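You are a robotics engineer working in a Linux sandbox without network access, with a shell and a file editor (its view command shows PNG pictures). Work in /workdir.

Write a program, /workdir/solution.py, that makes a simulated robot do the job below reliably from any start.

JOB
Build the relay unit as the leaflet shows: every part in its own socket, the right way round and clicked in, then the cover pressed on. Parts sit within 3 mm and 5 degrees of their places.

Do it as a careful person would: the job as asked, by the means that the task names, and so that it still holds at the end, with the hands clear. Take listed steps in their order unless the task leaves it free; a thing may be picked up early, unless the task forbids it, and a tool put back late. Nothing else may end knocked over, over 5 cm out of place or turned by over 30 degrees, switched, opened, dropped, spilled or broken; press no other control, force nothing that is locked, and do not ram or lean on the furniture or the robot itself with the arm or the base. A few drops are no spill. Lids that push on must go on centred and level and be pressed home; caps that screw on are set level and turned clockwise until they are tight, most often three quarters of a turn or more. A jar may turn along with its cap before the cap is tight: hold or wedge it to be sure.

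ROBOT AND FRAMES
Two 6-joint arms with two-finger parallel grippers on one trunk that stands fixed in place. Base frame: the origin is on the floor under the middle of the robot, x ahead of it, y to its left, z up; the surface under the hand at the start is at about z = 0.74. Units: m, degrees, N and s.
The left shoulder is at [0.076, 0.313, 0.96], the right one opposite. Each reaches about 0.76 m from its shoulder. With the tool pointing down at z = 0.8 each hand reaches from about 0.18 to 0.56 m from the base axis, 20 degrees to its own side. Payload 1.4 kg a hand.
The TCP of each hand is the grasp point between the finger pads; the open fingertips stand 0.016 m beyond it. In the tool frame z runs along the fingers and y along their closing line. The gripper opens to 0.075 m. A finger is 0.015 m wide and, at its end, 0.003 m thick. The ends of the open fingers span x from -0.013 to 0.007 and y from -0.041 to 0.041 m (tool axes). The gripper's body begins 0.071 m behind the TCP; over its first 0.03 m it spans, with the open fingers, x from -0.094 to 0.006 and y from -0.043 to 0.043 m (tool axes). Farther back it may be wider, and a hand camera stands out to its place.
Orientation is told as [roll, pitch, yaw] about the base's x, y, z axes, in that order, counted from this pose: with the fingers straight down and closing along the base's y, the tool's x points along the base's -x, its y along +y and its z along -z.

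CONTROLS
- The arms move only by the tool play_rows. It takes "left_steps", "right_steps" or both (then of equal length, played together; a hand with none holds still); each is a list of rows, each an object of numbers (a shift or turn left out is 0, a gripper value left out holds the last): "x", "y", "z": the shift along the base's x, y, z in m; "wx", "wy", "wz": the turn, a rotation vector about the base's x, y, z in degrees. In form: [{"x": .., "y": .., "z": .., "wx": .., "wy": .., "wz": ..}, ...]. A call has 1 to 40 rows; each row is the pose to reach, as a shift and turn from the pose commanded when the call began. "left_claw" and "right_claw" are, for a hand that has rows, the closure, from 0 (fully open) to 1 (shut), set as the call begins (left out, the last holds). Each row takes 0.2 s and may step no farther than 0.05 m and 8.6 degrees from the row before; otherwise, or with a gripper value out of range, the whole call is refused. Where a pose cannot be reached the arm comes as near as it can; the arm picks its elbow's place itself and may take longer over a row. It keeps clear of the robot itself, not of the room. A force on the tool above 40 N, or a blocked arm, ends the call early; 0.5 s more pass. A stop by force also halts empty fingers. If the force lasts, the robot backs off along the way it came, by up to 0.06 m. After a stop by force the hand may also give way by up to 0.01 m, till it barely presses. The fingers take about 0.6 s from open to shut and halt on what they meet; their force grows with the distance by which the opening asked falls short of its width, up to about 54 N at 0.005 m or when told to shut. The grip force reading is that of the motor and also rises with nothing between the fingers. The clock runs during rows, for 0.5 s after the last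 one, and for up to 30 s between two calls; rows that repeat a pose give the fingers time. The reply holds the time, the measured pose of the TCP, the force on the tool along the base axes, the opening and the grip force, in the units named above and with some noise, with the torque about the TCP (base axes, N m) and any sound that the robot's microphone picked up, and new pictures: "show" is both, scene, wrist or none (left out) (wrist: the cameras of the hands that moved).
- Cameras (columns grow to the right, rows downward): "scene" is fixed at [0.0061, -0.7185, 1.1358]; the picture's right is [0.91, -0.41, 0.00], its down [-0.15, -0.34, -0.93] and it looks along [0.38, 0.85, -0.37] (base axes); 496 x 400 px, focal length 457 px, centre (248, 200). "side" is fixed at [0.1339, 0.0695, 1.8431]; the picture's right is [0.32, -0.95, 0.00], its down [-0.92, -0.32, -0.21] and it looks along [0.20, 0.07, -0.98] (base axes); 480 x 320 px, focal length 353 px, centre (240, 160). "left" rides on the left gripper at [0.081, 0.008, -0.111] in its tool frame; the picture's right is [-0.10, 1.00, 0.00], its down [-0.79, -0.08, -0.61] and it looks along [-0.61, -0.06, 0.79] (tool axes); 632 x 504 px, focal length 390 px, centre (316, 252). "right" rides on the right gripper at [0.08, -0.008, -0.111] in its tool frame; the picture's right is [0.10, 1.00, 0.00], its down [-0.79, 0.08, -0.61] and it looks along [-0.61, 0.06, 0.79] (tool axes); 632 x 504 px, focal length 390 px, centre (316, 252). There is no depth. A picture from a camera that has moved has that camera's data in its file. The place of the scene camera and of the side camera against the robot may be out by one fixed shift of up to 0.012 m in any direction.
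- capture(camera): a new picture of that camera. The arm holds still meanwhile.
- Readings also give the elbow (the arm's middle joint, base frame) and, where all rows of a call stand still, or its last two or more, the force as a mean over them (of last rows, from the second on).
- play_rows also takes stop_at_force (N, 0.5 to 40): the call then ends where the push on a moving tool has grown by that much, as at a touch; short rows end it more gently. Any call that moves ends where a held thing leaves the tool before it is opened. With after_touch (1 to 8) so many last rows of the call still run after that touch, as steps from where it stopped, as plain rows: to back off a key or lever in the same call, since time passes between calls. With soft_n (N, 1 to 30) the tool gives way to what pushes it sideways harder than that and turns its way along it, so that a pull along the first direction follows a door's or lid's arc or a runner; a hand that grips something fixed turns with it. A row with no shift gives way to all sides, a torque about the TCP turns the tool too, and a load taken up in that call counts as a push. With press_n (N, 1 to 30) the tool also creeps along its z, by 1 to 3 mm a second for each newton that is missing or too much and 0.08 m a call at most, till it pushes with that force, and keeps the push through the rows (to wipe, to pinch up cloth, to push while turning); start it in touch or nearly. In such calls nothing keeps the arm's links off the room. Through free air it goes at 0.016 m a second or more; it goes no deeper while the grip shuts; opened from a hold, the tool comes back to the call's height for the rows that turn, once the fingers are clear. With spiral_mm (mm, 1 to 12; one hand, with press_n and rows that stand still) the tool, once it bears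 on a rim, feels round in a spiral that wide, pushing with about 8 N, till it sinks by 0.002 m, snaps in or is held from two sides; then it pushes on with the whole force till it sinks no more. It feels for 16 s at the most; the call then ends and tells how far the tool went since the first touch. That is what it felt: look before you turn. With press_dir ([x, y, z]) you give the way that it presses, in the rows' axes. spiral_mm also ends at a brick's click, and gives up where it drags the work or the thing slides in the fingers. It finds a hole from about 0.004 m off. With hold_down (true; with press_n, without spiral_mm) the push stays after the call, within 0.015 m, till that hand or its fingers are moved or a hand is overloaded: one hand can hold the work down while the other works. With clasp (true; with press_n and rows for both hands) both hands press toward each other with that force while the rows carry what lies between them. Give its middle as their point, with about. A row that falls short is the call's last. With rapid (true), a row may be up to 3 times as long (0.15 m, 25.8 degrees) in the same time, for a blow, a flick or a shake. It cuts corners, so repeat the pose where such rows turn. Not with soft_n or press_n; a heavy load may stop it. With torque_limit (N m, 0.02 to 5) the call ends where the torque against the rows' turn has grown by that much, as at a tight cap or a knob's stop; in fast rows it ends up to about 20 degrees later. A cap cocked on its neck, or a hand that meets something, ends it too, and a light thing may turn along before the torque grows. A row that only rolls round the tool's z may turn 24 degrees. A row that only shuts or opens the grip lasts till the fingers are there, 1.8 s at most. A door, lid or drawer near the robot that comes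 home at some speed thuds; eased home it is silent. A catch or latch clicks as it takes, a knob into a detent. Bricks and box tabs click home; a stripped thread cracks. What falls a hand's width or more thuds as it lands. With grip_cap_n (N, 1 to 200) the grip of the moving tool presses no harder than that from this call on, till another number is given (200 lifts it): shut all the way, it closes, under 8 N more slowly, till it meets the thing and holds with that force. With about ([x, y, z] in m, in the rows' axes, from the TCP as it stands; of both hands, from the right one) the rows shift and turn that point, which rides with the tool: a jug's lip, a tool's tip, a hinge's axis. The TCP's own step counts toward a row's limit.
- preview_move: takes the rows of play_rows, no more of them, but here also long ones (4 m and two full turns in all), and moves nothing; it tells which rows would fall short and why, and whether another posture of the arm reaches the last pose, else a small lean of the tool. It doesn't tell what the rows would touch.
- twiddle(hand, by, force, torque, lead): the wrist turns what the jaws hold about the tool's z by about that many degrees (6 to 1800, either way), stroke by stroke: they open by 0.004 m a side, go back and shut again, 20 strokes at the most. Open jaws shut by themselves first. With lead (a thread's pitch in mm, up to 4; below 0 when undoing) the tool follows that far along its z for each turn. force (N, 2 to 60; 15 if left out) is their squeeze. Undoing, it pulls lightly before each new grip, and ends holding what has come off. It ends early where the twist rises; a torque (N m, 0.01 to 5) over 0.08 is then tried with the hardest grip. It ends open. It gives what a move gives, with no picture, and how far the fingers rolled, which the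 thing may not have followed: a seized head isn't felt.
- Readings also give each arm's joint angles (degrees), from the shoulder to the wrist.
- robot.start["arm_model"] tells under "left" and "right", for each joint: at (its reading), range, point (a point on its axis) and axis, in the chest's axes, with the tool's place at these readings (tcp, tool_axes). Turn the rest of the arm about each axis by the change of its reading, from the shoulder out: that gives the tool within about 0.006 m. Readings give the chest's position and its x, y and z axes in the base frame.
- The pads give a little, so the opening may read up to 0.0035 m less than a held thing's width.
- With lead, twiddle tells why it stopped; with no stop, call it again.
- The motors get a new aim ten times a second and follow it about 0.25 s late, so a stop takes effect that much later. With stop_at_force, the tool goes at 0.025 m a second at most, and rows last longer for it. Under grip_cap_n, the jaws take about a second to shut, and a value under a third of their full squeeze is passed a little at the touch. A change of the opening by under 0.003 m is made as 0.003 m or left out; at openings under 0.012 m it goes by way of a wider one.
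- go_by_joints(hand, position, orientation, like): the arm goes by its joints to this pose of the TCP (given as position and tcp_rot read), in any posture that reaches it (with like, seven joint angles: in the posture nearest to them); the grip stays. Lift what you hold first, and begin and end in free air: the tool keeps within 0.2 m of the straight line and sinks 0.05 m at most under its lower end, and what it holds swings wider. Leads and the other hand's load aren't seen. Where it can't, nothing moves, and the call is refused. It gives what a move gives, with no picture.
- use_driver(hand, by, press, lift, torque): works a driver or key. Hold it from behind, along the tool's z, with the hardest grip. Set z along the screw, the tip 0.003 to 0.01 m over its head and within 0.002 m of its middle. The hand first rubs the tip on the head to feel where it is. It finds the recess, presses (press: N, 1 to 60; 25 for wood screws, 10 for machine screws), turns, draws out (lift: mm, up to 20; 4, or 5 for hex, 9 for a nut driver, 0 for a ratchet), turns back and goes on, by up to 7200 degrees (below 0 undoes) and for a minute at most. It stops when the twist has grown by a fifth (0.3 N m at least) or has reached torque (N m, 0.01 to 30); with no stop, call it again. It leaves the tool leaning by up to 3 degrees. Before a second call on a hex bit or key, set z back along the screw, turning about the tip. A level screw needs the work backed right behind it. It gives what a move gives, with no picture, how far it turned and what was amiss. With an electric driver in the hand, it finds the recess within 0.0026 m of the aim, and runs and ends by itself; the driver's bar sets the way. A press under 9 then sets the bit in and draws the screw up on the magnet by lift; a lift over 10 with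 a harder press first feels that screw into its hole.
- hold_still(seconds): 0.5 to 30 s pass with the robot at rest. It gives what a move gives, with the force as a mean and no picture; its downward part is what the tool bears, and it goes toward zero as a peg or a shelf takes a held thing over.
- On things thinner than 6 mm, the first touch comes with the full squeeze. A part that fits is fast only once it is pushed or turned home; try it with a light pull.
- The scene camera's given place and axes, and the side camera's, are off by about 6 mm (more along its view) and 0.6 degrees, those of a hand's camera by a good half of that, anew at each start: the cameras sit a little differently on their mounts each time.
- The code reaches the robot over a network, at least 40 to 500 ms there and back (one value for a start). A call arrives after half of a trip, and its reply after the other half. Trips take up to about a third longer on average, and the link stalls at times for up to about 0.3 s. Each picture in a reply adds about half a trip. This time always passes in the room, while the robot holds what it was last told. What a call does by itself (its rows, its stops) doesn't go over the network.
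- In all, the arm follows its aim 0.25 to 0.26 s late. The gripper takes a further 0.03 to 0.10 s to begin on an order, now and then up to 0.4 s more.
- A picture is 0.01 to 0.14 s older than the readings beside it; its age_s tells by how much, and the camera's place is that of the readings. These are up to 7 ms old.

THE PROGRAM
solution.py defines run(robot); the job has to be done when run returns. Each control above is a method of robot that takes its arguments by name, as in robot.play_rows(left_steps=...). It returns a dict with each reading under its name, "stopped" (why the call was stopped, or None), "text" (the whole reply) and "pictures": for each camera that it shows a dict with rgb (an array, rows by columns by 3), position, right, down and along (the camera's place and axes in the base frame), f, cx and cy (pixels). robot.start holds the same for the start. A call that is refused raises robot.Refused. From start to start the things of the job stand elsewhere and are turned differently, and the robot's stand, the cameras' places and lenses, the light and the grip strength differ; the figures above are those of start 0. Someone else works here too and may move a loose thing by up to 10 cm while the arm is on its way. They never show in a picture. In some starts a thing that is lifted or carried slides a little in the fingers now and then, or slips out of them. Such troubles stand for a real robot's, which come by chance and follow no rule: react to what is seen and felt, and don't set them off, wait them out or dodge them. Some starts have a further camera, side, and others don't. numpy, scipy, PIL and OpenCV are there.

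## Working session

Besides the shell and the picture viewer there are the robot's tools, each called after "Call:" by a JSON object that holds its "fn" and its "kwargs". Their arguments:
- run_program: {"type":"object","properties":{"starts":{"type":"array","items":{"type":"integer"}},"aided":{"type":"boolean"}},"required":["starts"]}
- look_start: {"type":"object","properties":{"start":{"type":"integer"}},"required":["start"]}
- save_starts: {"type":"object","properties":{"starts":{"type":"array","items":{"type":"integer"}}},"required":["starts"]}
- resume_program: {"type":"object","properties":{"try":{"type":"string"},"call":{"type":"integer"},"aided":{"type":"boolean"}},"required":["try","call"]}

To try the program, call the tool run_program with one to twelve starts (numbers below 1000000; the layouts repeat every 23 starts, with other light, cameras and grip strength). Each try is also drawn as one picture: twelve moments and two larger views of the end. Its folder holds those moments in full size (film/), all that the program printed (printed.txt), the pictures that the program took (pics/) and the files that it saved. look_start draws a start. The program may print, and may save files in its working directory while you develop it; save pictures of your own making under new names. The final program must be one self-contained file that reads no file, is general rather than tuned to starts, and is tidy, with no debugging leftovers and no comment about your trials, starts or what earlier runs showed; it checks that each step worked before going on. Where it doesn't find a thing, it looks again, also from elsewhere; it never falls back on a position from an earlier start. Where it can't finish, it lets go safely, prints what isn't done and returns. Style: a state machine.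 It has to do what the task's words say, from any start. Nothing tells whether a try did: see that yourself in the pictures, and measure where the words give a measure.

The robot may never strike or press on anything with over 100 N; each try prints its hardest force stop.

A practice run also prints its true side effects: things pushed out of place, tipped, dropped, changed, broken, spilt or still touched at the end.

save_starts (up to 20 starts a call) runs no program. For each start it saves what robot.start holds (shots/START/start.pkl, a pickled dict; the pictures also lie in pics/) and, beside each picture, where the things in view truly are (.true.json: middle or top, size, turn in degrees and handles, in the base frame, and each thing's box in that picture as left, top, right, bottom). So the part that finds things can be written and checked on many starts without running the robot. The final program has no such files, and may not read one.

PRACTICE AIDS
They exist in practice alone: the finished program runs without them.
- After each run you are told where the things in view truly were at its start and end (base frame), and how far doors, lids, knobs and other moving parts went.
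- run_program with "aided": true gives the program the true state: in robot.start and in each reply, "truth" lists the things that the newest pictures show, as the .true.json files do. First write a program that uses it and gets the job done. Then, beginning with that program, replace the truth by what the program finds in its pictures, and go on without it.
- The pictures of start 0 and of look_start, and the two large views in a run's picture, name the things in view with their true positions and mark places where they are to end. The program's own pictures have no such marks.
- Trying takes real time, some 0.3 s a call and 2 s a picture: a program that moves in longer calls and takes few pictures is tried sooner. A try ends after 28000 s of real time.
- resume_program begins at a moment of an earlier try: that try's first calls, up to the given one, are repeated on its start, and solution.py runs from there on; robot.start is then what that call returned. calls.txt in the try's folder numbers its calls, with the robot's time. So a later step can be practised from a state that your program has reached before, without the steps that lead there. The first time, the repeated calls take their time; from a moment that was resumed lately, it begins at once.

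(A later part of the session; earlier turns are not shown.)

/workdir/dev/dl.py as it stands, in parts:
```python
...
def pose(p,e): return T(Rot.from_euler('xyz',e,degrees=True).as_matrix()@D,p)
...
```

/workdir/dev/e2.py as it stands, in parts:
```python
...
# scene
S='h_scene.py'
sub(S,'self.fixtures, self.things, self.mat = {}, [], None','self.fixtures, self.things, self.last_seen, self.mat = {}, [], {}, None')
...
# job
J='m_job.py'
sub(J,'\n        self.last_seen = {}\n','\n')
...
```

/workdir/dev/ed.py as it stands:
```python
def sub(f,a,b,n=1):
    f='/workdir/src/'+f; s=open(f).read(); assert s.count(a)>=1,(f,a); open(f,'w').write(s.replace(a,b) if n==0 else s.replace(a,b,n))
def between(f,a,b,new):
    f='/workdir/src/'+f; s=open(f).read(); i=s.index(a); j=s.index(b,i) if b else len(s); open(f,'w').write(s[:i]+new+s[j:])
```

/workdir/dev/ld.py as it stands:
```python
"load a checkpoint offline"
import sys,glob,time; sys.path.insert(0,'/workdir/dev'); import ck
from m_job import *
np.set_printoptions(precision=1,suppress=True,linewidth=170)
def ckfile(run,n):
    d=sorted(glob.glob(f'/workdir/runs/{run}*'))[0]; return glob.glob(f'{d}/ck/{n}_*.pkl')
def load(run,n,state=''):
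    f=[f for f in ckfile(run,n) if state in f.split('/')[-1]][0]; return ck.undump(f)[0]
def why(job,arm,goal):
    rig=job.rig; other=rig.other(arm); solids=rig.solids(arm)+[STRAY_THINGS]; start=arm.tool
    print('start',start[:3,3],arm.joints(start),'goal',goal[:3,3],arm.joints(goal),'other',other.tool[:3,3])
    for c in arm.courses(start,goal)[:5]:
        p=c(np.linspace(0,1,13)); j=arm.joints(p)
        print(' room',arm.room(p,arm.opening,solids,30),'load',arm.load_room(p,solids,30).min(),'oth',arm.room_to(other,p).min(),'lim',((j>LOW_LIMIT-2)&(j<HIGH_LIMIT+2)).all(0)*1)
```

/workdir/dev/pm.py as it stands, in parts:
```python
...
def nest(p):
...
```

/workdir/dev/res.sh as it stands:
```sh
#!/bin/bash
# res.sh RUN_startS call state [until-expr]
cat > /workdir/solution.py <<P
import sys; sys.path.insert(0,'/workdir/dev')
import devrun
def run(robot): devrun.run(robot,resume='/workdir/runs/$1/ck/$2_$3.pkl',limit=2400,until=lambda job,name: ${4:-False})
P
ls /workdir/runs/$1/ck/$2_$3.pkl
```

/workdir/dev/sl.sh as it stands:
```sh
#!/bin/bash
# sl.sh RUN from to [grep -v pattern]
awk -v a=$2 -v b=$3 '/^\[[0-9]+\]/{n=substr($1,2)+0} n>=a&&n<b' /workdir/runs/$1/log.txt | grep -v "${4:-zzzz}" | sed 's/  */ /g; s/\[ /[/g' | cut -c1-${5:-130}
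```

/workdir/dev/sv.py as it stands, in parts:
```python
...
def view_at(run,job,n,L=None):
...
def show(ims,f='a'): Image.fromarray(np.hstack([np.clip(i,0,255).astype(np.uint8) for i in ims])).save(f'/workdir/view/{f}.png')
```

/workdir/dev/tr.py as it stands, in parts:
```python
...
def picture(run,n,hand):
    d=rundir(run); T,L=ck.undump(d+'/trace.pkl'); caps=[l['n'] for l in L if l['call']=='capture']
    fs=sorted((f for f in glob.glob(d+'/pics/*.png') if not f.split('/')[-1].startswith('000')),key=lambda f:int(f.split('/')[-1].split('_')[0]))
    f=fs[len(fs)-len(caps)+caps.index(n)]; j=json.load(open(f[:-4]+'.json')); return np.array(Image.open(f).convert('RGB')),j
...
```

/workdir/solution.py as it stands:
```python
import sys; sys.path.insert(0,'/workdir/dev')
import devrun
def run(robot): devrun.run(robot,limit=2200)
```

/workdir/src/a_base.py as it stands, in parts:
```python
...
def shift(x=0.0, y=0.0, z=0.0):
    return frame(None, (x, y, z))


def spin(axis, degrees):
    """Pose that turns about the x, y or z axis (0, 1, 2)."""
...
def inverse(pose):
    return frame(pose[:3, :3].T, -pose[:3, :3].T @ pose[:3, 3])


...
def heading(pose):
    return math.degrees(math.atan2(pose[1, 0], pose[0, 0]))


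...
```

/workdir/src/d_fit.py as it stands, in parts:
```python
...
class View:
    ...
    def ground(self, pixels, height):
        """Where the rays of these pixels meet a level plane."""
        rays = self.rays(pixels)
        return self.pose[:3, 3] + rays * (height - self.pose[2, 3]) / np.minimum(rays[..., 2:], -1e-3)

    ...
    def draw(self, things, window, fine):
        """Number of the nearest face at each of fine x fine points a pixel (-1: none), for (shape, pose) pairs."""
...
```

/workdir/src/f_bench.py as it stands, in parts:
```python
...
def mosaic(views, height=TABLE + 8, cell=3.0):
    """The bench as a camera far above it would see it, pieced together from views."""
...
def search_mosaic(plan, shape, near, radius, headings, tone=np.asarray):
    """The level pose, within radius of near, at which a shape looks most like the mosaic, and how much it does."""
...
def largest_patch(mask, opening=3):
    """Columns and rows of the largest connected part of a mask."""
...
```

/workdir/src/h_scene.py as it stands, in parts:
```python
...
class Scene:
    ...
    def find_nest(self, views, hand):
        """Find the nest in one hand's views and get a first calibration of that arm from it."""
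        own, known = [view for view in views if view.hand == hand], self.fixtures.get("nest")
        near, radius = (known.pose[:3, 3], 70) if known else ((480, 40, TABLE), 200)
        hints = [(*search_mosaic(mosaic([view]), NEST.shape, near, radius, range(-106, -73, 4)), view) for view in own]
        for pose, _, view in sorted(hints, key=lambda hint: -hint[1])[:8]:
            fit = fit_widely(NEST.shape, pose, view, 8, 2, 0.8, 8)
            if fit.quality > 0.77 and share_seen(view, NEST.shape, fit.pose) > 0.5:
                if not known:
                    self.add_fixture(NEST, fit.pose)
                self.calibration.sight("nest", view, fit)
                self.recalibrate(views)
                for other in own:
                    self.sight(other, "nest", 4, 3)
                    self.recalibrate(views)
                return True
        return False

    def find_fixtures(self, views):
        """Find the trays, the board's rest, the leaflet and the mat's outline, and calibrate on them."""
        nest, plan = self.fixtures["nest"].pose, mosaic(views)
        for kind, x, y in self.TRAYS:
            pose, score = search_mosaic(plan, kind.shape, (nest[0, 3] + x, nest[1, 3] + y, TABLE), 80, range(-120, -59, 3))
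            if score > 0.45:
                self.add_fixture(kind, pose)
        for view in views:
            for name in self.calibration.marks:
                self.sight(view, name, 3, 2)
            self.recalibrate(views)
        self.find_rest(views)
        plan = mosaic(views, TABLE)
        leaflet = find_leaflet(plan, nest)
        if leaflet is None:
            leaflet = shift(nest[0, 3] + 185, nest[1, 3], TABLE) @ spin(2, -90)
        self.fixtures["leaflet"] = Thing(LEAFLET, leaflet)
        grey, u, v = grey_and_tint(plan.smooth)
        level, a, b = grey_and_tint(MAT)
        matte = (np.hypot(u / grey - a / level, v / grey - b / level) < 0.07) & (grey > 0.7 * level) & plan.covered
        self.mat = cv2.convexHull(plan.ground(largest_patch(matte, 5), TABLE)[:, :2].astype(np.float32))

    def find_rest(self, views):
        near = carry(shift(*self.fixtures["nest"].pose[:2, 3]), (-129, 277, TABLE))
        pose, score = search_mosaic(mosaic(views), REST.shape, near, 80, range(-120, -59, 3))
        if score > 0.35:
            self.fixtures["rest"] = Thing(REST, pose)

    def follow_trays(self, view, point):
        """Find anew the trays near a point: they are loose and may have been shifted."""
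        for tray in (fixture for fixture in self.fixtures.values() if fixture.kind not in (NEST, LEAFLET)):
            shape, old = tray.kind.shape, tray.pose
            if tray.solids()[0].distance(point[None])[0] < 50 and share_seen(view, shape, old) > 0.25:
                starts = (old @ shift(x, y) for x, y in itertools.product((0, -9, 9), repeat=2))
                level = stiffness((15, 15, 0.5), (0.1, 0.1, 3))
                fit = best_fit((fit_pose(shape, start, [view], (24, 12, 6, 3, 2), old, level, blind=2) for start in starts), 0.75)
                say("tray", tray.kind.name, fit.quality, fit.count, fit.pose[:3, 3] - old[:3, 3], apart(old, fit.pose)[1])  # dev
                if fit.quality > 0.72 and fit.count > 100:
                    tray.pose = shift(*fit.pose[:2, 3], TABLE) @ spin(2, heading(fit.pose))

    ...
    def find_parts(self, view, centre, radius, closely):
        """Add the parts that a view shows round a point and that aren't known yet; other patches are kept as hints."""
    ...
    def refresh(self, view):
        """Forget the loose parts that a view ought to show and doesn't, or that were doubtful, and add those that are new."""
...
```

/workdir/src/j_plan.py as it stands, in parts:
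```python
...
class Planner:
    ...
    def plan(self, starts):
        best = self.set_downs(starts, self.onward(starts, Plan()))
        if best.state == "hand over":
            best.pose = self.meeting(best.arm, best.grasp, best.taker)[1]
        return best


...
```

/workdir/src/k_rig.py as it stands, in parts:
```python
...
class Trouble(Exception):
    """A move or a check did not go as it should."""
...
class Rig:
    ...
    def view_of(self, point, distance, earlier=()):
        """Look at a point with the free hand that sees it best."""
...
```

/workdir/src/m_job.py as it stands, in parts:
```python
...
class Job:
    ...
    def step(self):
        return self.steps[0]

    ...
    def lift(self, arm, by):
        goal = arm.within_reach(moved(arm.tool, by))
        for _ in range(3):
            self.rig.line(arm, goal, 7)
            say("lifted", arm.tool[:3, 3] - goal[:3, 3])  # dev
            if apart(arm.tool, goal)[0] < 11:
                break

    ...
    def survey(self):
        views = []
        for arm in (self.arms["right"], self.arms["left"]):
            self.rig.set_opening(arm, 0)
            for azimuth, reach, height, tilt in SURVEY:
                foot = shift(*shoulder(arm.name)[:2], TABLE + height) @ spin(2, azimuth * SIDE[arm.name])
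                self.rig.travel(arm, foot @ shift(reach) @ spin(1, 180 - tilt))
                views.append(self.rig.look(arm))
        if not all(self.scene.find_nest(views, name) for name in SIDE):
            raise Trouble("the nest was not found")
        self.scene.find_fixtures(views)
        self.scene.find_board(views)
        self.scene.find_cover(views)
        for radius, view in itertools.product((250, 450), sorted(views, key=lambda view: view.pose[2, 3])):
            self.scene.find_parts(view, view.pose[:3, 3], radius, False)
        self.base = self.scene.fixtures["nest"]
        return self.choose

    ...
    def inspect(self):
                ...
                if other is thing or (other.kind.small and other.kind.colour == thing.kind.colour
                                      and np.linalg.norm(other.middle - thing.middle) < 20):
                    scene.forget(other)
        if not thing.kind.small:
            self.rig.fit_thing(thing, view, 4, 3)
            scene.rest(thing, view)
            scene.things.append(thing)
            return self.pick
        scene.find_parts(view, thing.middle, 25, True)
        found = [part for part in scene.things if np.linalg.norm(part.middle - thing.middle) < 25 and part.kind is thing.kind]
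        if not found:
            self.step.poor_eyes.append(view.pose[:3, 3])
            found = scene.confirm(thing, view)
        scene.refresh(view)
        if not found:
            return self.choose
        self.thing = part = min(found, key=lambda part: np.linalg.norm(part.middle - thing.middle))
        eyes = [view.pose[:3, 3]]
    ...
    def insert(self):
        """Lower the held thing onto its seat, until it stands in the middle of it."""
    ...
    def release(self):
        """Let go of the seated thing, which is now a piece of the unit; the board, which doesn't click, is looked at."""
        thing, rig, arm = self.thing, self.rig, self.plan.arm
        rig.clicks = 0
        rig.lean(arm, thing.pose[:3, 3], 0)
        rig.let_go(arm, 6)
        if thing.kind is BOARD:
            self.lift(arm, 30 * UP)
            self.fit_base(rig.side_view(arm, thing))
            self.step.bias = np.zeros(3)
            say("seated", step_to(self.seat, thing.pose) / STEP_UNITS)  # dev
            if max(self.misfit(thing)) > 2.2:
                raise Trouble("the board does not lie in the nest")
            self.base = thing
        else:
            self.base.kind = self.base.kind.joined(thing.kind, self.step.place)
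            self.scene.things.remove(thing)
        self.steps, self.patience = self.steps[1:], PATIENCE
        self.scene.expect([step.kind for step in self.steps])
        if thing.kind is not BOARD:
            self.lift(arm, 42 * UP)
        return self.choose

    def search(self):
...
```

```bash
cd /workdir/dev; cat > /tmp/e.py <<'EOF'
from ed import *
sub('h_scene.py', 'if fit.quality > 0.72 and fit.count > 100:', 'if fit.quality > 0.735 and fit.count > 100:')
sub('m_job.py', '''        scene.find_parts(view, thing.middle, 25, True)
''', '''        scene.follow_trays(view, thing.middle)
        scene.find_parts(view, thing.middle, 25, True)
''')
EOF
PYTHONPATH=. python /tmp/e.py; cd ..; dev/sl.sh 050_start241 640 880 'thing |close in|meet|lifted' 150
```

```text
[642] 1172s hold green fuse
 held 0.85 [0.1 0. -0.2 0. 0.8 -0. ]
 plan left hand over 4.05 0.79
[643] 1177s hand_over green fuse
 meet r False 275 0.54 [-3.8 -0.7 -8. ]
 meet l False 31 0.87 [-2. 2.5 -6.5]
 meet l True 100 0.85 [-0. 0.2 -1.5]
 meet r True 51 0.92 [0.6 0.5 -0.3]
 meet r False 320 0.55 [-3.5 1.4 -7. ]
 meet l False 104 0.90 [0.2 1.7 -7. ]
 meet l True 102 0.83 [0. -0. -0.7]
 meet r True 47 0.90 [1. 0.3 -0.3]
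 close in 22 [0. 0. -1.8] 1.29 1.37
 meet r False 319 0.54 [-2.5 0. -2.1]
 meet l False 107 0.90 [-0.2 1.3 -5.1]
 meet l True 104 0.83 [0. 0. -0.3]
 meet r True 42 0.89 [1. 0.3 -0.4]
 close in 22 [0.3 -0.9 -0.5] 0.97 0.52
 meet r False 326 0.58 [-1.9 0.4 -3.9]
 meet l False 171 0.86 [-0.3 0.5 -2.5]
 meet l True 56 0.89 [0. -0.2 0.6]
 meet r True 49 0.75 [-4.4 -1.4 2.8]
 close in 0 [0.1 0.3 -4.1] 2.77 2.27
 meet r False 308 0.57 [1.4 1.6 -1.3]
 meet l False 196 0.83 [-0.1 -0.4 1.7]
 meet l True 55 0.87 [-0.1 -0. -0.8]
 meet r True 48 0.64 [-0. 0.3 -0.4]
 close in 0 [-0.5 -1.9 -0.1] 1.56 0.93
 meet r False 311 0.58 [0.7 1.5 -1.6]
 meet l False 188 0.83 [0.1 0.2 1.8]
 meet l True 57 0.86 [0. 0.1 -0.3]
 meet r True 49 0.62 [-0.3 -0.2 0.2]
 close in 0 [-0.4 -0.5 -0.9] 1.04 0.26
 gripped 4.00 of 4.80 off [-0.2 1. -0.3 0.2 -0.2 0. ]
[667] 1206s hold green fuse
 held 0.77 [1. 0. 1. -0.1 -0. 0. ]
 plan right insert 1.51 0.79
[668] 1208s insert green fuse
 held 0.74 [1.8 -0.1 1.5 0.1 0. -0.1]
 thing unit 0.80 [-0.1 1.5 2.2 0.1 0.5 -0. ]
 held 0.81 [0. 0. 0.3 -0. 0. 0. ]
 thing unit 0.80 [-0.6 -0.2 0.1 0.1 0.1 0. ]
 close in 12.40 [-0.4 0.2 0. ] 0.47 0.29
 held 0.74 [-0.1 0. -0. -0. 0. 0. ]
 thing unit 0.80 [0.2 -0.2 -0.3 -0. 0.1 -0. ]
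 lowered [-0.3 1.7 4. 0.1 0.1 -0.1] 1.70 [-1.2 -0.1 2.3] 0
 held 0.81 [-0.1 0. -0.1 0. 0. 0. ]
 thing unit 0.80 [-0. 0.2 0.3 0. -0. 0. ]
 close in 12.40 [-0.9 0.5 -1.4] 0.98 0.19
 held 0.81 [0. -0. -0.1 0. 0. -0. ]
 thing unit 0.80 [-0.5 -0.7 -0.2 -0.1 -0. 0.1]
 close in 12.40 [-0.7 0.8 -0.8] 1.06 0.30
 held 0.82 [0.1 0. 0.2 -0. 0. -0. ]
 thing unit 0.80 [-0.6 0.2 0.2 0.2 -0.1 -0. ]
 close in 12.40 [0. 1.2 1.3] 1.19 0.42
 held 0.75 [-0.1 0. 0.1 -0. 0. 0. ]
 thing unit 0.80 [-0.5 -0.4 0. -0.2 0.1 0.1]
 close in 12.40 [-0.3 1.1 -1.9] 1.18 0.39
 held 0.76 [-0.1 0. 0. -0. 0. 0. ]
 thing unit 0.80 [0.3 0.2 -0.1 0.1 -0.1 -0. ]
 close in 12.40 [-0.2 -0. 1.5] 0.20 0.33
 held 0.74 [0. 0. 0.1 0. 0. -0. ]
 thing unit 0.79 [-0.6 -0.6 -0.5 -0.1 -0. 0. ]
 lowered [-1.4 1.6 4.2 0.3 0.6 -0.1] 1.62 [-3.5 -2.7 4. ] 0
 held 0.76 [-0.1 -0. -0. 0. 0. -0. ]
 thing unit 0.80 [0.6 0.5 0.4 0. -0.1 0. ]
 close in 12.40 [0.3 -1.8 -0.5] 1.86 0.60
 held 0.81 [-0. 0. 0.3 0. 0. -0. ]
 thing unit 0.80 [-0. -0.3 0.1 -0. 0.1 0. ]
 close in 12.40 [0.8 0.5 0.8] 0.99 0.41
 held 0.75 [-0.1 0. 0.1 -0. 0. 0. ]
 thing unit 0.80 [0.6 0.6 0.2 -0. 0. -0.2]
 close in 12.40 [-1. -0.5 -0.4] 1.14 0.45
 held 0.75 [-0.1 -0. -0. 0. 0. -0. ]
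 thing unit 0.80 [0.7 0.3 -0.1 0.1 -0. -0. ]
 close in 12.40 [0.6 -1.2 -0.2] 1.32 0.26
 held 0.77 [0. 0. 0. -0. 0. 0.]
 thing unit 0.80 [-0.6 -0.2 0.2 0. 0.1 -0. ]
 close in 12.40 [0.4 -0.4 0.2] 0.52 0.23
 held 0.76 [-0. -0. 0. 0. 0. 0.]
 thing unit 0.80 [0.5 0.1 -0.5 0. -0.1 -0. ]
 lowered [-1.4 1.7 4.2 0.3 0.4 -0. ] 1.75 [0.8 0.4 3.4] 0
 held 0.75 [-0. 0. 0.1 -0. 0. -0. ]
 thing unit 0.79 [0.4 0.2 0.2 -0. -0.1 0. ]
 close in 12.40 [1.2 -0.3 -0.3] 1.22 0.47
 held 0.83 [-0. 0. -0.1 -0. 0. 0. ]
 thing unit 0.81 [-1.1 -0.3 0.4 -0. 0.1 -0. ]
 close in 12.40 [0.2 1.1 0.6] 1.13 0.23
 held 0.79 [0. -0. -0.1 0. 0. -0. ]
 thing unit 0.80 [-0.6 -0.6 -0.5 -0.1 -0.1 0.1]
 close in 12.40 [-1.7 0.7 -1.2] 1.81 0.54
 held 0.82 [0. -0. 0.3 -0. 0. -0. ]
 thing unit 0.81 [-0.6 -0.1 0.4 0.1 0.1 0.1]
 close in 12.40 [-0.4 1. 1.3] 1.09 0.55
 held 0.84 [-0.1 0. -0. 0. 0. 0. ]
 thing unit 0.81 [0.5 -0.1 -0.1 0. -0.1 -0.1]
 close in 12.40 [-0.3 0.6 -0.3] 0.63 0.34
 held 0.75 [-0. 0. 0. -0. 0. 0.]
 thing unit 0.80 [0.2 0.3 -0.2 -0. 0. -0. ]
 lowered [-1.8 2.2 4.3 0.3 0.5 -0.1] 2.25 [-2.5 -0.9 2.9] 0
 held 0.75 [-0.1 -0. 0. 0. 0. -0. ]
 thing unit 0.80 [0.2 0. 0.2 -0. 0. 0. ]
 close in 12.40 [-0.5 -1.2 -0.9] 1.27 0.35
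 held 0.75 [0. 0. 0. -0. 0. 0.]
 thing unit 0.81 [-0.2 0.2 0.1 0.1 0. -0.1]
 close in 12.40 [1.3 -0.3 1.5] 1.34 0.27
 held 0.76 [0. -0. 0.1 0. 0. -0. ]
 thing unit 0.81 [0.2 -0.4 -0.5 -0.2 0.1 0.1]
 close in 12.40 [0.5 0.1 1.1] 0.56 0.18
 held 0.75 [-0. 0. 0. -0. 0. 0.]
 thing unit 0.80 [-0.3 0.2 0.4 0.2 -0. -0.1]
 lowered [-1.2 2.6 4.4 0.5 0.2 0.1] 2.64 [7.3 1.6 1.4] 0
TROUBLE 718 insert the green fuse did not find its seat
[718] 1269s recover green fuse
 lifted [-1.3 -0.5 -5.4]
[720] 1270s hold green fuse
 held 0.72 [2.4 -0.1 -4.8 0.2 -0. -0.1]
 plan right insert 5.41 0.93
[721] 1280s insert green fuse
 held 0.66 [-0.6 -0. -0.5 -0.1 -0. 0. ]
 thing unit 0.80 [0.9 0.6 0.4 -0.1 0.1 -0.1]
 held 0.70 [1. -0.1 0.9 0. 0. 0. ]
 thing unit 0.80 [-0.4 -0.4 -0.3 -0. -0. 0.1]
 close in 12.40 [-1.3 0.8 -5.5] 1.55 0.56
 held 0.80 [0. 0. 0.1 -0.1 0. 0. ]
 thing unit 0.80 [-0.4 0. -0.2 0.1 -0. 0. ]
 close in 12.40 [-1.4 0.3 -1.4] 1.47 0.36
 held 0.73 [-0. 0. 0.1 0. 0. -0. ]
 thing unit 0.81 [-0.1 -0.4 0.2 -0.1 0.1 0.1]
 close in 12.40 [0. 0.7 0.9] 0.68 0.27
 held 0.75 [-0. 0. 0. 0. 0. -0.]
 thing unit 0.80 [-0.7 -0.3 -0.3 0.1 -0. -0. ]
 lowered [0. 1.1 2.6 0.2 0.2 -0.1] 1.16 [-2.3 -1.7 2.2] 0
[731] 1296s push green fuse
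 held 0.74 [-0. -0. 0. -0. 0. 0.]
 thing unit 0.80 [2.5 -0.1 -2.3 -0.1 -0.5 -0.1]
 leant [-0. 1.2 2.6 0.3 0.2 0.1] [4.9 0.5 9.7]
 pushed 17 [1. 0.1 18.8] 0
 pushed 23 [-3.1 0.1 22.7] 0
 pushed 29 [-3.3 -1.4 28.2] 0
 lifted [-2.4 0.1 -6.7]
[738] 1304s hold green fuse
 held 0.74 [1.9 0. 3. -0. 0. 0. ]
 plan right insert 4.74 0.93
[739] 1306s insert green fuse
 held 0.53 [-0.1 -0. -0. 0. 0. -0. ]
 thing unit 0.79 [-2.5 0.4 2.5 0. 0.4 0.1]
 held 0.63 [0.1 0. 0. -0. 0. 0. ]
 thing unit 0.80 [-0.2 -0.2 -0.1 0. 0.1 0.1]
 close in 12.40 [-1. 0.8 -4. ] 1.26 0.36
 held 0.70 [-0. 0. -0.1 0. 0. -0. ]
 thing unit 0.80 [0.1 0.1 0.1 0. 0. -0.1]
 close in 12.40 [-1.6 -0.5 -2.1] 1.72 0.67
 held 0.62 [0.3 -0. 0.7 0. -0. -0. ]
 thing unit 0.80 [0.2 -0.1 0. 0. -0. 0. ]
 close in 12.40 [0.9 0.4 1.2] 0.94 0.14
 held 0.70 [-0.3 0. 0.6 0. -0. -0. ]
 thing unit 0.80 [-0.1 0.2 -0.2 0. 0.1 -0.1]
 close in 12.40 [1.8 0.2 0.1] 1.76 0.34
 held 0.65 [0.4 0. 0.9 -0. 0. 0. ]
 thing unit 0.80 [0.7 0.3 0.1 -0. -0. -0.1]
 close in 12.40 [-0.8 -0.4 -1.1] 0.90 0.24
 held 0.52 [-0.5 0.1 -0.4 0. -0. -0.1]
 thing unit 0.80 [-0. -0.1 -0.4 0. -0.1 0.1]
 lowered [-1.9 1.7 6.2 0.4 0.7 -0.1] 1.88 [1. -0.3 3.2] 0
 held 0.66 [0.3 -0.1 0.1 -0. 0. 0.1]
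 thing unit 0.80 [-0.5 0. 0.4 -0. 0.1 0. ]
 close in 12.40 [0. -0. -0.7] 0.05 0.27
 held 0.54 [-0.8 0. -0.5 0. -0. -0.1]
 thing unit 0.80 [0.1 -0.2 -0.3 -0. -0. 0. ]
 lowered [-1.9 1.8 6. 0.5 0.5 -0.2] 1.91 [-0.8 -0.3 3.3] 0
 held 0.68 [0. -0. 0.4 -0. -0. 0. ]
 thing unit 0.80 [-0.2 0.1 0.4 0. 0. 0.1]
 close in 12.40 [0.4 -0.1 -0.5] 0.38 0.06
 held 0.58 [-0.3 0. -0.1 0. -0. -0. ]
 thing unit 0.80 [-0. -0.2 -0.5 -0. -0. -0. ]
 lowered [-1.2 1.8 6.2 0.3 0.2 0. ] 1.84 [-0.6 -1.1 4.1] 0
 held 0.61 [-0.1 0. -0.1 -0. -0. 0. ]
 thing unit 0.80 [0.4 0.8 0.2 0.1 -0. -0.1]
 close in 12.40 [0.7 -0.9 1.6] 1.12 0.21
 held 0.71 [0.1 0. 0.4 -0. -0. -0. ]
 thing unit 0.80 [0.9 0.1 0.2 -0. 0.1 -0. ]
 close in 12.40 [0. -0.8 -2.3] 0.82 0.22
 held 0.67 [-0.1 0. 0.2 -0. -0. -0. ]
 thing unit 0.79 [0.4 0.1 -0.3 0. -0.1 -0.1]
 close in 12.40 [0.3 0.7 1.3] 0.76 0.28
 held 0.63 [-0.1 0. 0. -0. -0. 0. ]
 thing unit 0.79 [-0.8 -0.3 0.1 -0. 0. 0.1]
 lowered [-1.2 2.8 6.4 0.4 0.2 -0. ] 2.81 [-1.8 -0.1 2.8] 0
 held 0.64 [-0.2 -0.1 -0.1 0.1 0. -0. ]
 thing unit 0.80 [-0.5 -0.3 0.1 -0. -0. -0. ]
 close in 12.40 [-0.2 -1. 0.1] 1.06 0.15
 held 0.72 [0.3 0.1 0.6 -0.1 -0. 0. ]
 thing unit 0.79 [-0.4 -0.3 -0.5 -0. 0. 0.1]
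 close in 12.40 [0.3 -0.4 -1.2] 0.50 0.13
 held 0.56 [-0.4 0. -0.2 -0. -0. -0. ]
 thing unit 0.79 [0.6 0.5 -0.2 0.1 -0.1 -0.1]
 lowered [-1.8 1.8 6.4 0.4 0.5 0. ] 1.80 [-1.1 -0.1 3.6] 0
TROUBLE 775 insert the green fuse did not find its seat
[775] 1393s recover green fuse
 lifted [-1.2 -0.8 -7.2]
[777] 1395s hold green fuse
 held 0.77 [-2.4 -0.1 0. 0. 0. 0. ]
 plan right insert 6.98 0.95
[778] 1400s insert green fuse
 held 0.79 [-0.9 0.1 -0.5 0. 0. -0. ]
 thing unit 0.80 [0.9 0.7 0.7 -0. 0.1 -0. ]
 held 0.83 [-0.3 0. 0.2 -0.1 0. 0. ]
 thing unit 0.80 [-0.4 -0.4 -0.1 -0.1 0.1 0. ]
 close in 12.40 [-0.8 -0.6 -3. ] 1.00 0.39
 held 0.78 [-0.2 0. -0.1 -0. 0. 0. ]
 thing unit 0.80 [0.1 0.2 0.1 0.1 0. 0. ]
 close in 12.40 [1.2 0.2 1.7] 1.17 0.40
 held 0.83 [0. 0. -0.2 -0. 0. 0. ]
 thing unit 0.80 [0. 0. 0.5 0. -0. -0.1]
 close in 12.40 [-1.3 0.7 -1.3] 1.52 0.30
 held 0.82 [0.1 -0. -0.1 0. 0. -0. ]
 thing unit 0.80 [-0.4 -0.3 -0.6 -0.1 0. 0. ]
 close in 12.40 [-0.3 1. -0.4] 1.08 0.34
 held 0.78 [0. -0. 0.3 0. 0. -0. ]
 thing unit 0.79 [-0.8 -0.6 -0.2 -0. -0.1 0.1]
 close in 12.40 [-0.6 0.5 0.1] 0.82 0.13
 held 0.76 [-0.1 0. 0. 0. 0. -0. ]
 thing unit 0.80 [-0.1 -0. -0. 0.1 0.1 0. ]
 lowered [-0.3 1.8 6.1 0.2 0.3 -0.1] 1.78 [0.6 0.4 3.4] 0
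 held 0.76 [-0. 0. 0. -0. 0. 0.]
 thing unit 0.80 [0.2 0.2 0.3 -0. 0. 0.1]
 close in 12.40 [0.5 0.2 0.3] 0.53 0.36
 held 0.74 [0. 0. 0. -0. 0. 0.]
 thing unit 0.80 [-0.1 0.1 -0.3 0. -0. -0. ]
 lowered [-0.8 1.7 6.1 0.3 0.4 -0. ] 1.73 [-0.8 -0.2 3.6] 0
 held 0.75 [-0.1 -0. -0. 0. 0. -0. ]
 thing unit 0.80 [-0.1 -0.2 0.2 0. -0.1 -0. ]
 close in 12.40 [0.5 0.4 0.8] 0.66 0.09
 held 0.76 [-0. 0. 0.2 -0. 0. 0. ]
 thing unit 0.80 [0. -0.2 -0. -0.1 0.1 0.1]
 close in 12.40 [-0.8 -0.6 -2. ] 1.01 0.10
 held 0.76 [-0.1 -0. -0. 0. 0. -0. ]
 thing unit 0.80 [0.3 0.2 0.1 0. -0.1 0. ]
 close in 12.40 [-0.5 -0.5 -0.3] 0.72 0.10
 held 0.75 [0. 0. 0. -0. 0. 0.]
 thing unit 0.80 [-0.3 -0. -0.4 -0. -0. -0.1]
 lowered [-1.5 1.6 6.2 0.5 0.4 0. ] 1.63 [-1.1 -0.2 2.5] 0
 held 0.77 [-0.1 0. -0. -0. 0. 0. ]
 thing unit 0.80 [0.7 0.5 0.3 0. 0. 0. ]
 close in 12.40 [1.1 -0.9 1.7] 1.43 0.29
 held 0.79 [-0. -0. 0.3 0. 0. -0. ]
 thing unit 0.80 [-0.1 0. 0.1 -0.1 0. -0. ]
 close in 12.40 [-0.1 0.1 -1.1] 0.13 0.14
 held 0.75 [-0.1 0. -0. -0. 0. 0. ]
 thing unit 0.80 [0.4 0.1 -0.4 0.1 -0.1 -0. ]
 lowered [-0.6 1.8 6.3 0.4 0.2 0.1] 1.78 [7.4 0.5 2.6] 0
 held 0.77 [-0. -0. 0. 0. 0. -0.]
 thing unit 0.80 [-0.9 -0.1 0.5 0. 0.1 0. ]
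 close in 12.40 [0.4 -0. 0.8] 0.42 0.17
 held 0.74 [-0. 0. 0. -0. 0. 0.]
 thing unit 0.80 [-0.1 -0.4 -0.6 -0.2 -0. 0. ]
 lowered [-0.5 0.7 6.4 0.3 0.2 0.1] 0.70 [-3.2 -2.2 2.3] 0
[814] 1443s push green fuse
 held 0.75 [-0. 0. 0. 0. 0. -0.]
 thing unit 0.79 [1. -0.9 -1.9 -0.1 -0.4 0.1]
 leant [-0.5 0.7 6.5 0.1 0. 0.1] [0. 0. 9.8]
TROUBLE 817 push the green fuse did not go in
[817] 1447s recover green fuse
 lifted [-1.2 -1.7 -8.2]
[819] 1448s put_aside green fuse
 lifted [-0.7 -1.7 -4.3]
[823] 1454s choose green fuse
[823] 1454s search green fuse
[826] 1484s choose green fuse
[826] 1484s inspect green fuse
 first 253.02 0.89 [-0. 1. -0.] [312.7 22.2 742.4]
[828] 1508s pick green fuse
 plan left hand over 14.64 tilt 0.00 grasp 1.66 18.90 0.00
 thing green fuse 0.86 [2.7 0.9 -0. 0.7 0.2 0.9]
 thing green fuse 0.78 [-1.1 0.1 0.6 0.3 0.7 1.7]
 close in 14 [-0.4 -1.1 -1.1] 1.20 0.77
 thing green fuse 0.78 [-0.9 -0.1 -0.1 0. 0.1 1.6]
 close in 14 [-0.9 -1.5 0.1] 1.76 0.34
 thing green fuse 0.79 [-0.3 0.1 -0.2 0.3 0.6 1.5]
 close in 14 [-0.6 -0.4 0.4] 0.75 0.38
 down [0.2 -0. 0.5] 2.50
 gripped 17.60 of 18.90 off [-0.1 -0.2 -0.5 -0. 0. 0.1]
 lifted [-2.3 1.7 -4.1]
[840] 1524s hold green fuse
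 held 0.84 [-0.2 0. 0.3 0.1 0.4 -0.3]
 plan left hand over 12.63 0.96
[841] 1529s hand_over green fuse
 meet r False 194 0.79 [2.7 -2.7 6.4]
 meet l False 35 0.93 [1.3 1. -2.5]
 meet l True 119 0.88 [-0.1 0.1 -0.4]
 meet r True 22 0.88 [-1.4 1.1 0. ]
 meet r False 203 0.79 [-0. -0.1 3.8]
 meet l False 61 0.93 [0.4 -0. -0.8]
 meet l True 120 0.88 [-0.1 -0.1 0.9]
 meet r True 21 0.88 [-0.4 0.6 -0.1]
 close in 22 [1.1 1.8 -0.1] 1.13 0.48
 meet r False 197 0.81 [-0.2 -1.2 3.6]
 meet l False 63 0.92 [0.9 0.2 -1. ]
 meet l True 120 0.88 [-0. -0. 1.]
 meet r True 22 0.91 [-0.1 0.6 -0.1]
 close in 22 [-0. 0.7 0.7] 1.01 0.14
 meet r False 221 0.85 [-0.4 -0.8 2.2]
 meet l False 152 0.84 [1.1 -0.2 4.5]
 meet l True 86 0.89 [0.1 -0.1 1.8]
 meet r True 26 0.89 [-0.3 0.8 -0.4]
 close in 0 [0. 0.1 1.2] 1.12 0.41
 meet r False 211 0.86 [0. -0.8 3.1]
 meet l False 151 0.85 [0.8 -0.1 4.6]
 meet l True 88 0.89 [0. -0.1 1.6]
 meet r True 26 0.88 [-0. 0.7 -0.3]
 close in 0 [-0.4 -0.4 -0.8] 1.04 0.23
 gripped 3.80 of 4.80 off [0.2 -1. -0. -0.1 0. 0.2]
[862] 1551s hold green fuse
 held 0.85 [0.3 0. 0.2 -0. 0. 0.1]
 plan right insert 9.51 0.96
[863] 1553s insert green fuse
 held 0.91 [0.2 0. -0.4 -0.1 0. 0.1]
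 thing unit 0.83 [0.2 1.7 2.3 0.2 0.4 -0.2]
 held 0.92 [0.3 -0. -0.4 0. 0. -0.1]
 thing unit 0.83 [0.3 -0.2 0.1 -0. 0. -0. ]
 close in 12.40 [-0.2 -0.1 -1.1] 0.22 0.29
 held 0.90 [0.2 -0. -0.4 -0. 0. -0. ]
 thing unit 0.84 [-0.3 -0.1 -0.2 0.1 -0.1 -0. ]
 lowered [0.2 -0.2 0.3 0.2 -0.2 -0.1] 0.23 [-0.8 0.6 2. ] 0
[870] 1564s push green fuse
 held 0.90 [0.2 -0. -0.4 0. 0. -0. ]
 thing unit 0.83 [1.9 -0.9 -3.2 -0.2 -0.6 -0.1]
 leant [-0.3 0.2 0.1 -0.5 -0.1 -180. ] [3.1 1.3 9.1]
 pushed 17 [-0.2 0. 17.6] 1
[873] 1567s release green fuse
 lifted [-1.2 0.4 -6.9]
[876] 1570s choose terminal block
[876] 1648s inspect terminal block
 first 133.88 0.85 [-0. 1. -0.] [391.1 -433.7 750.8]
 review 480.76 0.87 [-0. 1. -0.]
```

```bash
cd /workdir; grep -n "class Kind" -A48 src/c_models.py | cut -d- -f2- | cut -c1-170; grep -n "def about_middle" -A8 src/*.py | cut -d- -f3- | cut -c1-170;  grep -n "def stiffness" -A5 src/*.py | cut -d- -f3- | cut -c1-170; grep -n "def find_leaflet" -A22 src/f_bench.py | cut -d- -f2- | cut -c1-170; cat > /tmp/a.py <<'EOF'
import sys; sys.path.insert(0,'/workdir/dev')
from ld import *
import os
for d in sorted(glob.glob('/workdir/runs/04[47]_*')+glob.glob('/workdir/runs/050_*')):
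    run=os.path.basename(d)
    n=min(int(f.split('/')[-1].split('_')[0]) for f in glob.glob(d+'/ck/*_choose.pkl')); job=load(run,n,'choose')
    F=job.scene.fixtures; o=F['nest'].pose[:2,3]
    print(run,int(run[9:])%23,o.round(),*[(F[k].pose[:2,3]-o).round() if k in F else None for k in ('leaflet','left tray','right tray','rest')])
EOF
python /tmp/a.py
```

```text
157:class Kind:
    """A sort of thing: what it looks like and the room it takes.

    grips are the (axis, box) pairs across which it can be held, stands the numbers in RESTING of the ways in which it
    can be set down. depth is how high over its seat it stands on the rim, catch how high when it has found the way in.
    """

    def __init__(self, name, shape, solids, grips=(), colour=None, stands=(0,), depth=0.0, catch=0.0, symmetric=False):
        self.name, self.shape, self.solids, self.grips, self.colour = name, shape, solids, grips, colour
        self.stands, self.depth, self.catch = stands, depth, catch
        self.twins = [np.eye(4), spin(2, 180)][:1 + symmetric]
        self.radius = np.linalg.norm(shape.high - shape.low) / 2
        self.small = self.radius < 30
        self.skin = np.concatenate([solid.skin(6 if self.small else 14) for solid in solids])

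    def joined(self, other, place):
        """The kind of this thing with another one fitted to it."""
        shape = Shape().add(self.shape).add(other.shape, place).done()
        return Kind("unit", shape, self.solids + [solid.at(place) for solid in other.solids])


def tray_kind(name, width, pockets=(), ribs=()):
    solids = [box(width, 130.4, 0, 8)] + [box(10, 110, 8, 16, x) for x in ribs]
    solids += [box(*np.ptp(bore, axis=0) + 4, 8, 11.5, *(bore.min(0) + bore.max(0)) / 2) for bore in pockets]
    return Kind(name, tray_shape(width, pockets, ribs), solids)


def relay_kind(colour):
    whole, body = box(13.1, 29.3, 0, 32), box(13.1, 29.3, 7.35, 30.65)
    grips = [(0, body), (1, body), (2, box(12.4, 24, 0, 32, 0, -2))]
    return Kind(colour + " relay", relay_shape(colour), [whole], grips, colour, (0, 2, 3, 4, 5), 6.9, 7.0)


def fuse_kind(colour):
    body = box(18.8, 4.8, 6.55, 18.9)
    grips = [(0, body), (1, body), (2, box(14.5, 3.4, 0, 18.9))]
    return Kind(colour + " fuse", fuse_shape(colour), [body, box(14.5, 0.8, 0, 6.55)], grips, colour, (2, 4), 6.4, 1.4, True)


def block_kind():
    body, plug = box(15.7, 13.7, 6.3, 18.7), box(15, 8, 0, 6.3, 0, 1)
    grips = [(0, body), (1, body), (2, box(15, 8, 0, 18.7, 0, 1))]
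    return Kind("terminal block", block_shape(), [body, plug], grips, "green", range(6), 5.9, 0.3)


def sink_kind():
    body = box(32, 20, 4, 20)
    return Kind("heat sink", sink_shape(), [body, box(27.2, 4.2, 0, 4)], [(0, body), (1, body)], "fin", range(1, 6), 4.1, 0.0, True)

src/g_parts.py:151:def about_middle(kind, pose, mm, degrees):
    """Covariance of a pose whose middle and turn are known to these deviations along and about the base's axes."""
    level = step_map(shift(*-carry(pose, kind.shape.middle)) @ pose)
    return level @ np.linalg.inv(stiffness(mm, degrees)) @ level.T


class Guess:
    """One way of explaining a part: its kind, its pose with covariance, and its evidence from the views so far."""

src/a_base.py:106:def stiffness(mm, degrees):
    """Information matrix of a pose known to these standard deviations (numbers or triples)."""
    return np.diag(1 / np.r_[np.broadcast_to(mm, 3), np.radians(np.broadcast_to(degrees, 3))] ** 2)


def heading(pose):
86:def find_leaflet(plan, nest):
    """Pose of the middle of the leaflet's foot, with y pointing away from the robot, or None."""
    red, _, blue = np.moveaxis(plan.smooth, -1, 0)
    x, y = np.moveaxis(plan.ground(np.stack(np.meshgrid(*map(np.arange, plan.size)), -1), TABLE)[..., :2], -1, 0)
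    ahead = (x > nest[0, 3] + 110) & (x < nest[0, 3] + 290) & (np.abs(y - nest[1, 3]) < 380)
    columns, rows = largest_patch(ahead & (red > 170) & (blue - red < 22)).astype(int).T
    if len(set(columns)) < 80:
        return None
    edge = np.array([(x[row, column], y[row, column]) for column in set(columns) for row in [rows[columns == column].max()]])
    lines = [(np.sum(np.abs((edge - point) @ (math.cos(a), math.sin(a))) < 4), a, *point)
             for a in np.radians(np.arange(-20, 21)) for point in edge[::5]]
    _, angle, *point = max(lines)
    pose = shift(*point, TABLE) @ spin(2, math.degrees(angle) - 90)
    along, off, _ = carry(inverse(pose), np.c_[edge, edge[:, 0]]).T
    foot = along[np.abs(off) < 6]
    return pose @ shift((foot.min() + foot.max()) / 2, np.median(off[np.abs(off) < 6]))


def strip_pairs(views, others, mat, count=6):
    """Poses of the cover at which the views show two thin dark lines where its grip strips would be."""
    cell = 2.0
    plan = mosaic(views, TABLE + 40, cell)
    lines = cv2.morphologyEx(np.log(plan.smooth.mean(2) + 20), cv2.MORPH_BLACKHAT, np.ones((7, 7)))
044_start209 2 [432. 150.] [228.  25.] [ 68. 256.] [  64. -265.] [-102.  268.]
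044_start223 16 [482.   1.] [229.  84.] [ 53. 267.] [  43. -265.] [-117.  316.]
044_start224 17 [482.  50.] [225.  19.] [ 65. 265.] [  65. -265.] [-117.  250.]
044_start225 18 [432. -50.] [222. -27.] [ 88. 293.] [  64. -265.] [-114.  307.]
044_start226 19 [480.  49.] [227.  52.] [ 48. 261.] [  48. -245.] [-114.  271.]
044_start227 20 [429. 151.] [219.  15.] [ 70. 257.] [  71. -273.] [-153.  235.]
044_start228 21 [433. -50.] [ 204. -110.] [ 65. 265.] [  52. -271.] [-132.  238.]
044_start229 22 [482.   0.] [197. -57.] [ 60. 272.] [  65. -265.] [-117.  310.]
047_start208 1 [433.  -0.] [212. -91.] [ 94. 308.] [  60. -266.] [-102.  247.]
047_start210 3 [432. 100.] [194.  78.] [ 62. 283.] [  81. -296.] [-147.  295.]
047_start211 4 [483.  -0.] [191.  43.] [ 37. 270.] [  65. -266.] [-132.  283.]
047_start212 5 [483. -51.] [211.  13.] [ 55. 278.] [  64. -265.] [-132.  298.]
047_start213 6 [483. -50.] [193.  -2.] [ 65. 265.] [  64. -266.] [-123.  262.]
047_start214 7 [532.  99.] [224.  -4.] [ 66. 265.] [  65. -265.] [-108.  283.]
047_start215 8 [430.  50.] [199.   0.] [ 65. 265.] [  65. -265.] [-120.  358.]
047_start216 9 [534.  51.] [222. -39.] [ 65. 266.] [  22. -312.] [-144.  289.]
047_start217 10 [532.  50.] [198. -61.] [ 66. 265.] [ 104. -244.] [-105.  304.]
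047_start218 11 [481. -50.] [204.  10.] [ 65. 265.] [  73. -285.] [-105.  304.]
047_start219 12 [433. 150.] [198.  30.] [ 64. 264.] [  63. -265.] [-132.  313.]
047_start221 14 [484.  50.] [221.  -4.] [ 55. 307.] [  65. -265.] [-150.  295.]
050_start230 0 [433. 150.] [209. -21.] [ 65. 265.] [  68. -252.] [-108.  295.]
050_start232 2 [432. 149.] [228.  25.] [ 68. 256.] [  64. -264.] [-102.  268.]
050_start234 4 [483.  -1.] [192.  45.] [ 36. 271.] [  64. -265.] [-135.  283.]
050_start236 6 [481. -52.] [194.  -0.] [ 65. 266.] [  64. -265.] [-111.  271.]
050_start237 7 [532.  99.] [225.  -4.] [ 66. 265.] [  65. -265.] [-108.  283.]
050_start238 8 [430.  50.] [197.  -2.] [ 65. 264.] [  64. -265.] [-120.  358.]
050_start240 10 [532.  50.] [200. -62.] [ 65. 266.] [ 105. -244.] [-105.  304.]
050_start241 11 [481. -50.] [206.  13.] [ 65. 265.] [  73. -284.] [-102.  304.]
050_start243 13 [481.  -0.] [216. -70.] [ 66. 266.] [  40. -292.] [-114.  268.]
050_start245 15 [533. 150.] [217.  36.] [ 65. 265.] [  88. -259.] [-129.  253.]
050_start247 17 [483.  50.] [223.  18.] [ 65. 265.] [  65. -265.] [-114.  250.]
050_start249 19 [479.  50.] [228.  53.] [ 48. 261.] [  48. -245.] [-114.  271.]
```

```bash
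cd /workdir/dev; cat > /tmp/e.py <<'EOF'
from ed import *
sub('h_scene.py', '''        """Find the trays, the board's rest, the leaflet and the mat's outline, and calibrate on them."""
''', '''        """Find the trays, the board's rest, the leaflet and the mat's outline; tell whether the leaflet was seen."""
''')
sub('h_scene.py', '''            leaflet = shift(nest[0, 3] + 185, nest[1, 3], TABLE) @ spin(2, -90)
''', '''            return False
''')
sub('h_scene.py', '''        self.mat = cv2.convexHull(plan.ground(largest_patch(matte, 5), TABLE)[:, :2].astype(np.float32))
''', '''        self.mat = cv2.convexHull(plan.ground(largest_patch(matte, 5), TABLE)[:, :2].astype(np.float32))
        return True
''')
sub('h_scene.py', '''        pose, score = search_mosaic(mosaic(views), REST.shape, near, 80, range(-120, -59, 3))
''', '''        pose, score = search_mosaic(mosaic(views), REST.shape, near, 80, range(-120, -59, 3))
        say("rest", score, pose[:3, 3], heading(pose))  # dev
''')
sub('m_job.py', '''        views = []
        for arm in (self.arms["right"], self.arms["left"]):
''', '''        """Look the bench over with both hands, each time from a little elsewhere."""
        views, aside = [], 5 * self.step.searches
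        self.step.searches += 1
        for arm in (self.arms["right"], self.arms["left"]):
''')
sub('m_job.py', '''TABLE + height) @ spin(2, azimuth * SIDE[arm.name])''', '''TABLE + height - aside) @ spin(2, (azimuth + aside) * SIDE[arm.name])''')
sub('m_job.py', '''        if not all(self.scene.find_nest(views, name) for name in SIDE):
            raise Trouble("the nest was not found")
        self.scene.find_fixtures(views)
''', '''        if not (all(self.scene.find_nest(views, name) for name in SIDE) and self.scene.find_fixtures(views)):
            raise Trouble("the nest or the leaflet was not found")
''')
sub('m_job.py', '''        if thing.kind is not BOARD:
            self.lift(arm, 42 * UP)
        return self.choose
''', '''        if thing.kind is BOARD:
            return self.resurvey
        self.lift(arm, 42 * UP)
        return self.choose

    def resurvey(self):
        """Look at what the board has hidden: its rest, and any part beside it."""
        if "rest" in self.scene.fixtures:
            view = self.rig.view_of(self.scene.fixtures["rest"].middle, 340)
            self.scene.find_rest([view])
            self.scene.refresh(view)
        return self.choose
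''')
EOF
PYTHONPATH=. python /tmp/e.py; cd ..; ls runs/050_start238/ck | sort -n | sed -n 1,14p | tr '\n' ' '; grep -n "def search_mosaic" -A28 src/f_bench.py | cut -d- -f2- | cut -c1-170
```

```text
0_survey.pkl 31_choose.pkl 31_inspect.pkl 33_pick.pkl 45_hold.pkl 46_insert.pkl 60_push.pkl 63_release.pkl 67_choose.pkl 67_inspect.pkl 70_pick.pkl 80_hold.pkl 81_hand_over.pkl 99_hold.pkl 36:def search_mosaic(plan, shape, near, radius, headings, tone=np.asarray):
    """The level pose, within radius of near, at which a shape looks most like the mosaic, and how much it does."""
    best = (-1.0, shift(*near))
    for angle in headings:
        pose = shift(near[0], near[1], near[2]) @ spin(2, angle)
        sketch = Sketch(plan, shape, pose, 1, False)
        if sketch.window is None:
            continue
        template = tone(sketch.drawn[..., :3] + (1 - sketch.drawn[..., 3:] / 255) * MAT.astype(np.float32))
        left, top, right, bottom = sketch.window
        play = round(radius / 10000 * plan.focal)
        padded = cv2.copyMakeBorder(tone(plan.smooth), *[play] * 4, cv2.BORDER_REPLICATE)
        scores = cv2.matchTemplate(padded[top:bottom + 2 * play, left:right + 2 * play], template, cv2.TM_CCOEFF_NORMED)
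        _, score, _, spot = cv2.minMaxLoc(scores)
        if score > best[0]:
            pose[:3, 3] = plan.ground(plan.project(pose[:3, 3]) + spot - play, near[2])
            best = (score, pose)
    return best[::-1]


def share_seen(view, shape, pose):
    """Share of a shape's corners that lie in the free part of a picture."""
    x, y = view.project(carry(pose, shape.points)).astype(int).T
    inside = (x >= 0) & (x < view.size[0]) & (y >= 0) & (y < view.size[1])
    return view.free()[y[inside], x[inside]].sum() / len(x)


def fit_widely(shape, pose, view, mm, degrees, good, tries=12):
    """Fit from several starts round a pose, until one is good."""
```

```bash
cd /workdir; dev/res.sh 050_start238 63 release "name=='inspect'"
```

```text
/workdir/runs/050_start238/ck/63_release.pkl
```

Call:
{"fn": "resume_program", "kwargs": {"try": "050_start238", "call": 63, "aided": true}}

```text
start 238: the program ran to its end; ended at 150 s after 7 calls; force stops 0; side effects: none; picture: runs/051_start238/film.png
truly, at the start (base frame, m): relay board middle [0.313, 0.434, 0.768], turned 101.0 degrees; orange relay middle [0.439, 0.442, 0.746], turned -68.0 degrees; red fuse middle [0.304, 0.107, 0.742], turned 26.0 degrees; terminal block middle [0.44, -0.188, 0.755], turned -16.0 degrees; blue relay middle [0.497, 0.321, 0.754], turned 149.0 degrees; yellow fuse middle [0.583, -0.016, 0.742], turned -148.0 degrees; terminal block middle [0.307, -0.07, 0.747], turned 139.0 degrees; blue relay middle [0.587, 0.116, 0.746], turned -113.0 degrees; blue fuse middle [0.349, -0.078, 0.749], turned 142.0 degrees; terminal block middle [0.333, 0.013, 0.747], turned -147.0 degrees; orange relay middle [0.714, 0.319, 0.746], turned -8.0 degrees; green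 fuse middle [0.519, -0.371, 0.742], turned 85.0 degrees; terminal block middle [0.617, -0.261, 0.747], turned 44.0 degrees; radio module middle [0.598, 0.312, 0.748], turned 117.0 degrees; heat sink middle [0.472, 0.179, 0.755], turned 81.0 degrees; clear cover middle [0.311, -0.272, 0.763], turned -112.0 degrees
truly, at the end (base frame, m): relay board middle [0.433, 0.051, 0.775], turned -90.0 degrees; orange relay middle [0.439, 0.442, 0.746], turned -68.0 degrees; red fuse middle [0.304, 0.107, 0.742], turned 26.0 degrees; terminal block middle [0.44, -0.188, 0.755], turned -16.0 degrees; blue relay middle [0.497, 0.321, 0.754], turned 149.0 degrees; yellow fuse middle [0.583, -0.016, 0.742], turned -148.0 degrees; terminal block middle [0.307, -0.07, 0.747], turned 139.0 degrees; blue relay middle [0.587, 0.116, 0.746], turned -113.0 degrees; blue fuse middle [0.349, -0.078, 0.749], turned 142.0 degrees; terminal block middle [0.333, 0.013, 0.747], turned -147.0 degrees; orange relay middle [0.714, 0.319, 0.746], turned -8.0 degrees; green fuse middle [0.519, -0.371, 0.742], turned 85.0 degrees; terminal block middle [0.617, -0.261, 0.747], turned 44.0 degrees; radio module middle [0.598, 0.312, 0.748], turned 117.0 degrees; heat sink middle [0.472, 0.179, 0.755], turned 81.0 degrees; clear cover middle [0.311, -0.272, 0.763], turned -112.0 degrees
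calls 70 troubles 0 left 15 12s
```

```bash
cd /workdir; cat runs/051_start238/log.txt; cat > /tmp/a.py <<'EOF'
import sys; sys.path.insert(0,'/workdir/dev')
from sv import *
run='051_start238'
job=load(run,70,'inspect')
v=view_at(run,job,70); rgb,j=tr.picture(run,70,None)
t=job.scene.fixtures['rest']
show([tr.draw(rgb,j,[(t.kind.shape,inverse(v.pose)@t.pose)],600,25,True)[:480]])
EOF
python /tmp/a.py
```

```text
[63] 0s release board
    lifted [ 0.3  1.3 -3.4]
    thing board 0.73 [-1.6 -3.8  4.5 -0.5  0.7  0.4]
    thing nest 0.80 [-0.4  1.4  1.6  0.3 -0.1 -0.1]
    seated [-0.4 -0.1 -0.2 -0.4  0.1  0. ]
[67] 2s resurvey orange relay
    rest 0.92 [296.7 363.8 740. ] -87.00
[70] 5s choose orange relay
```

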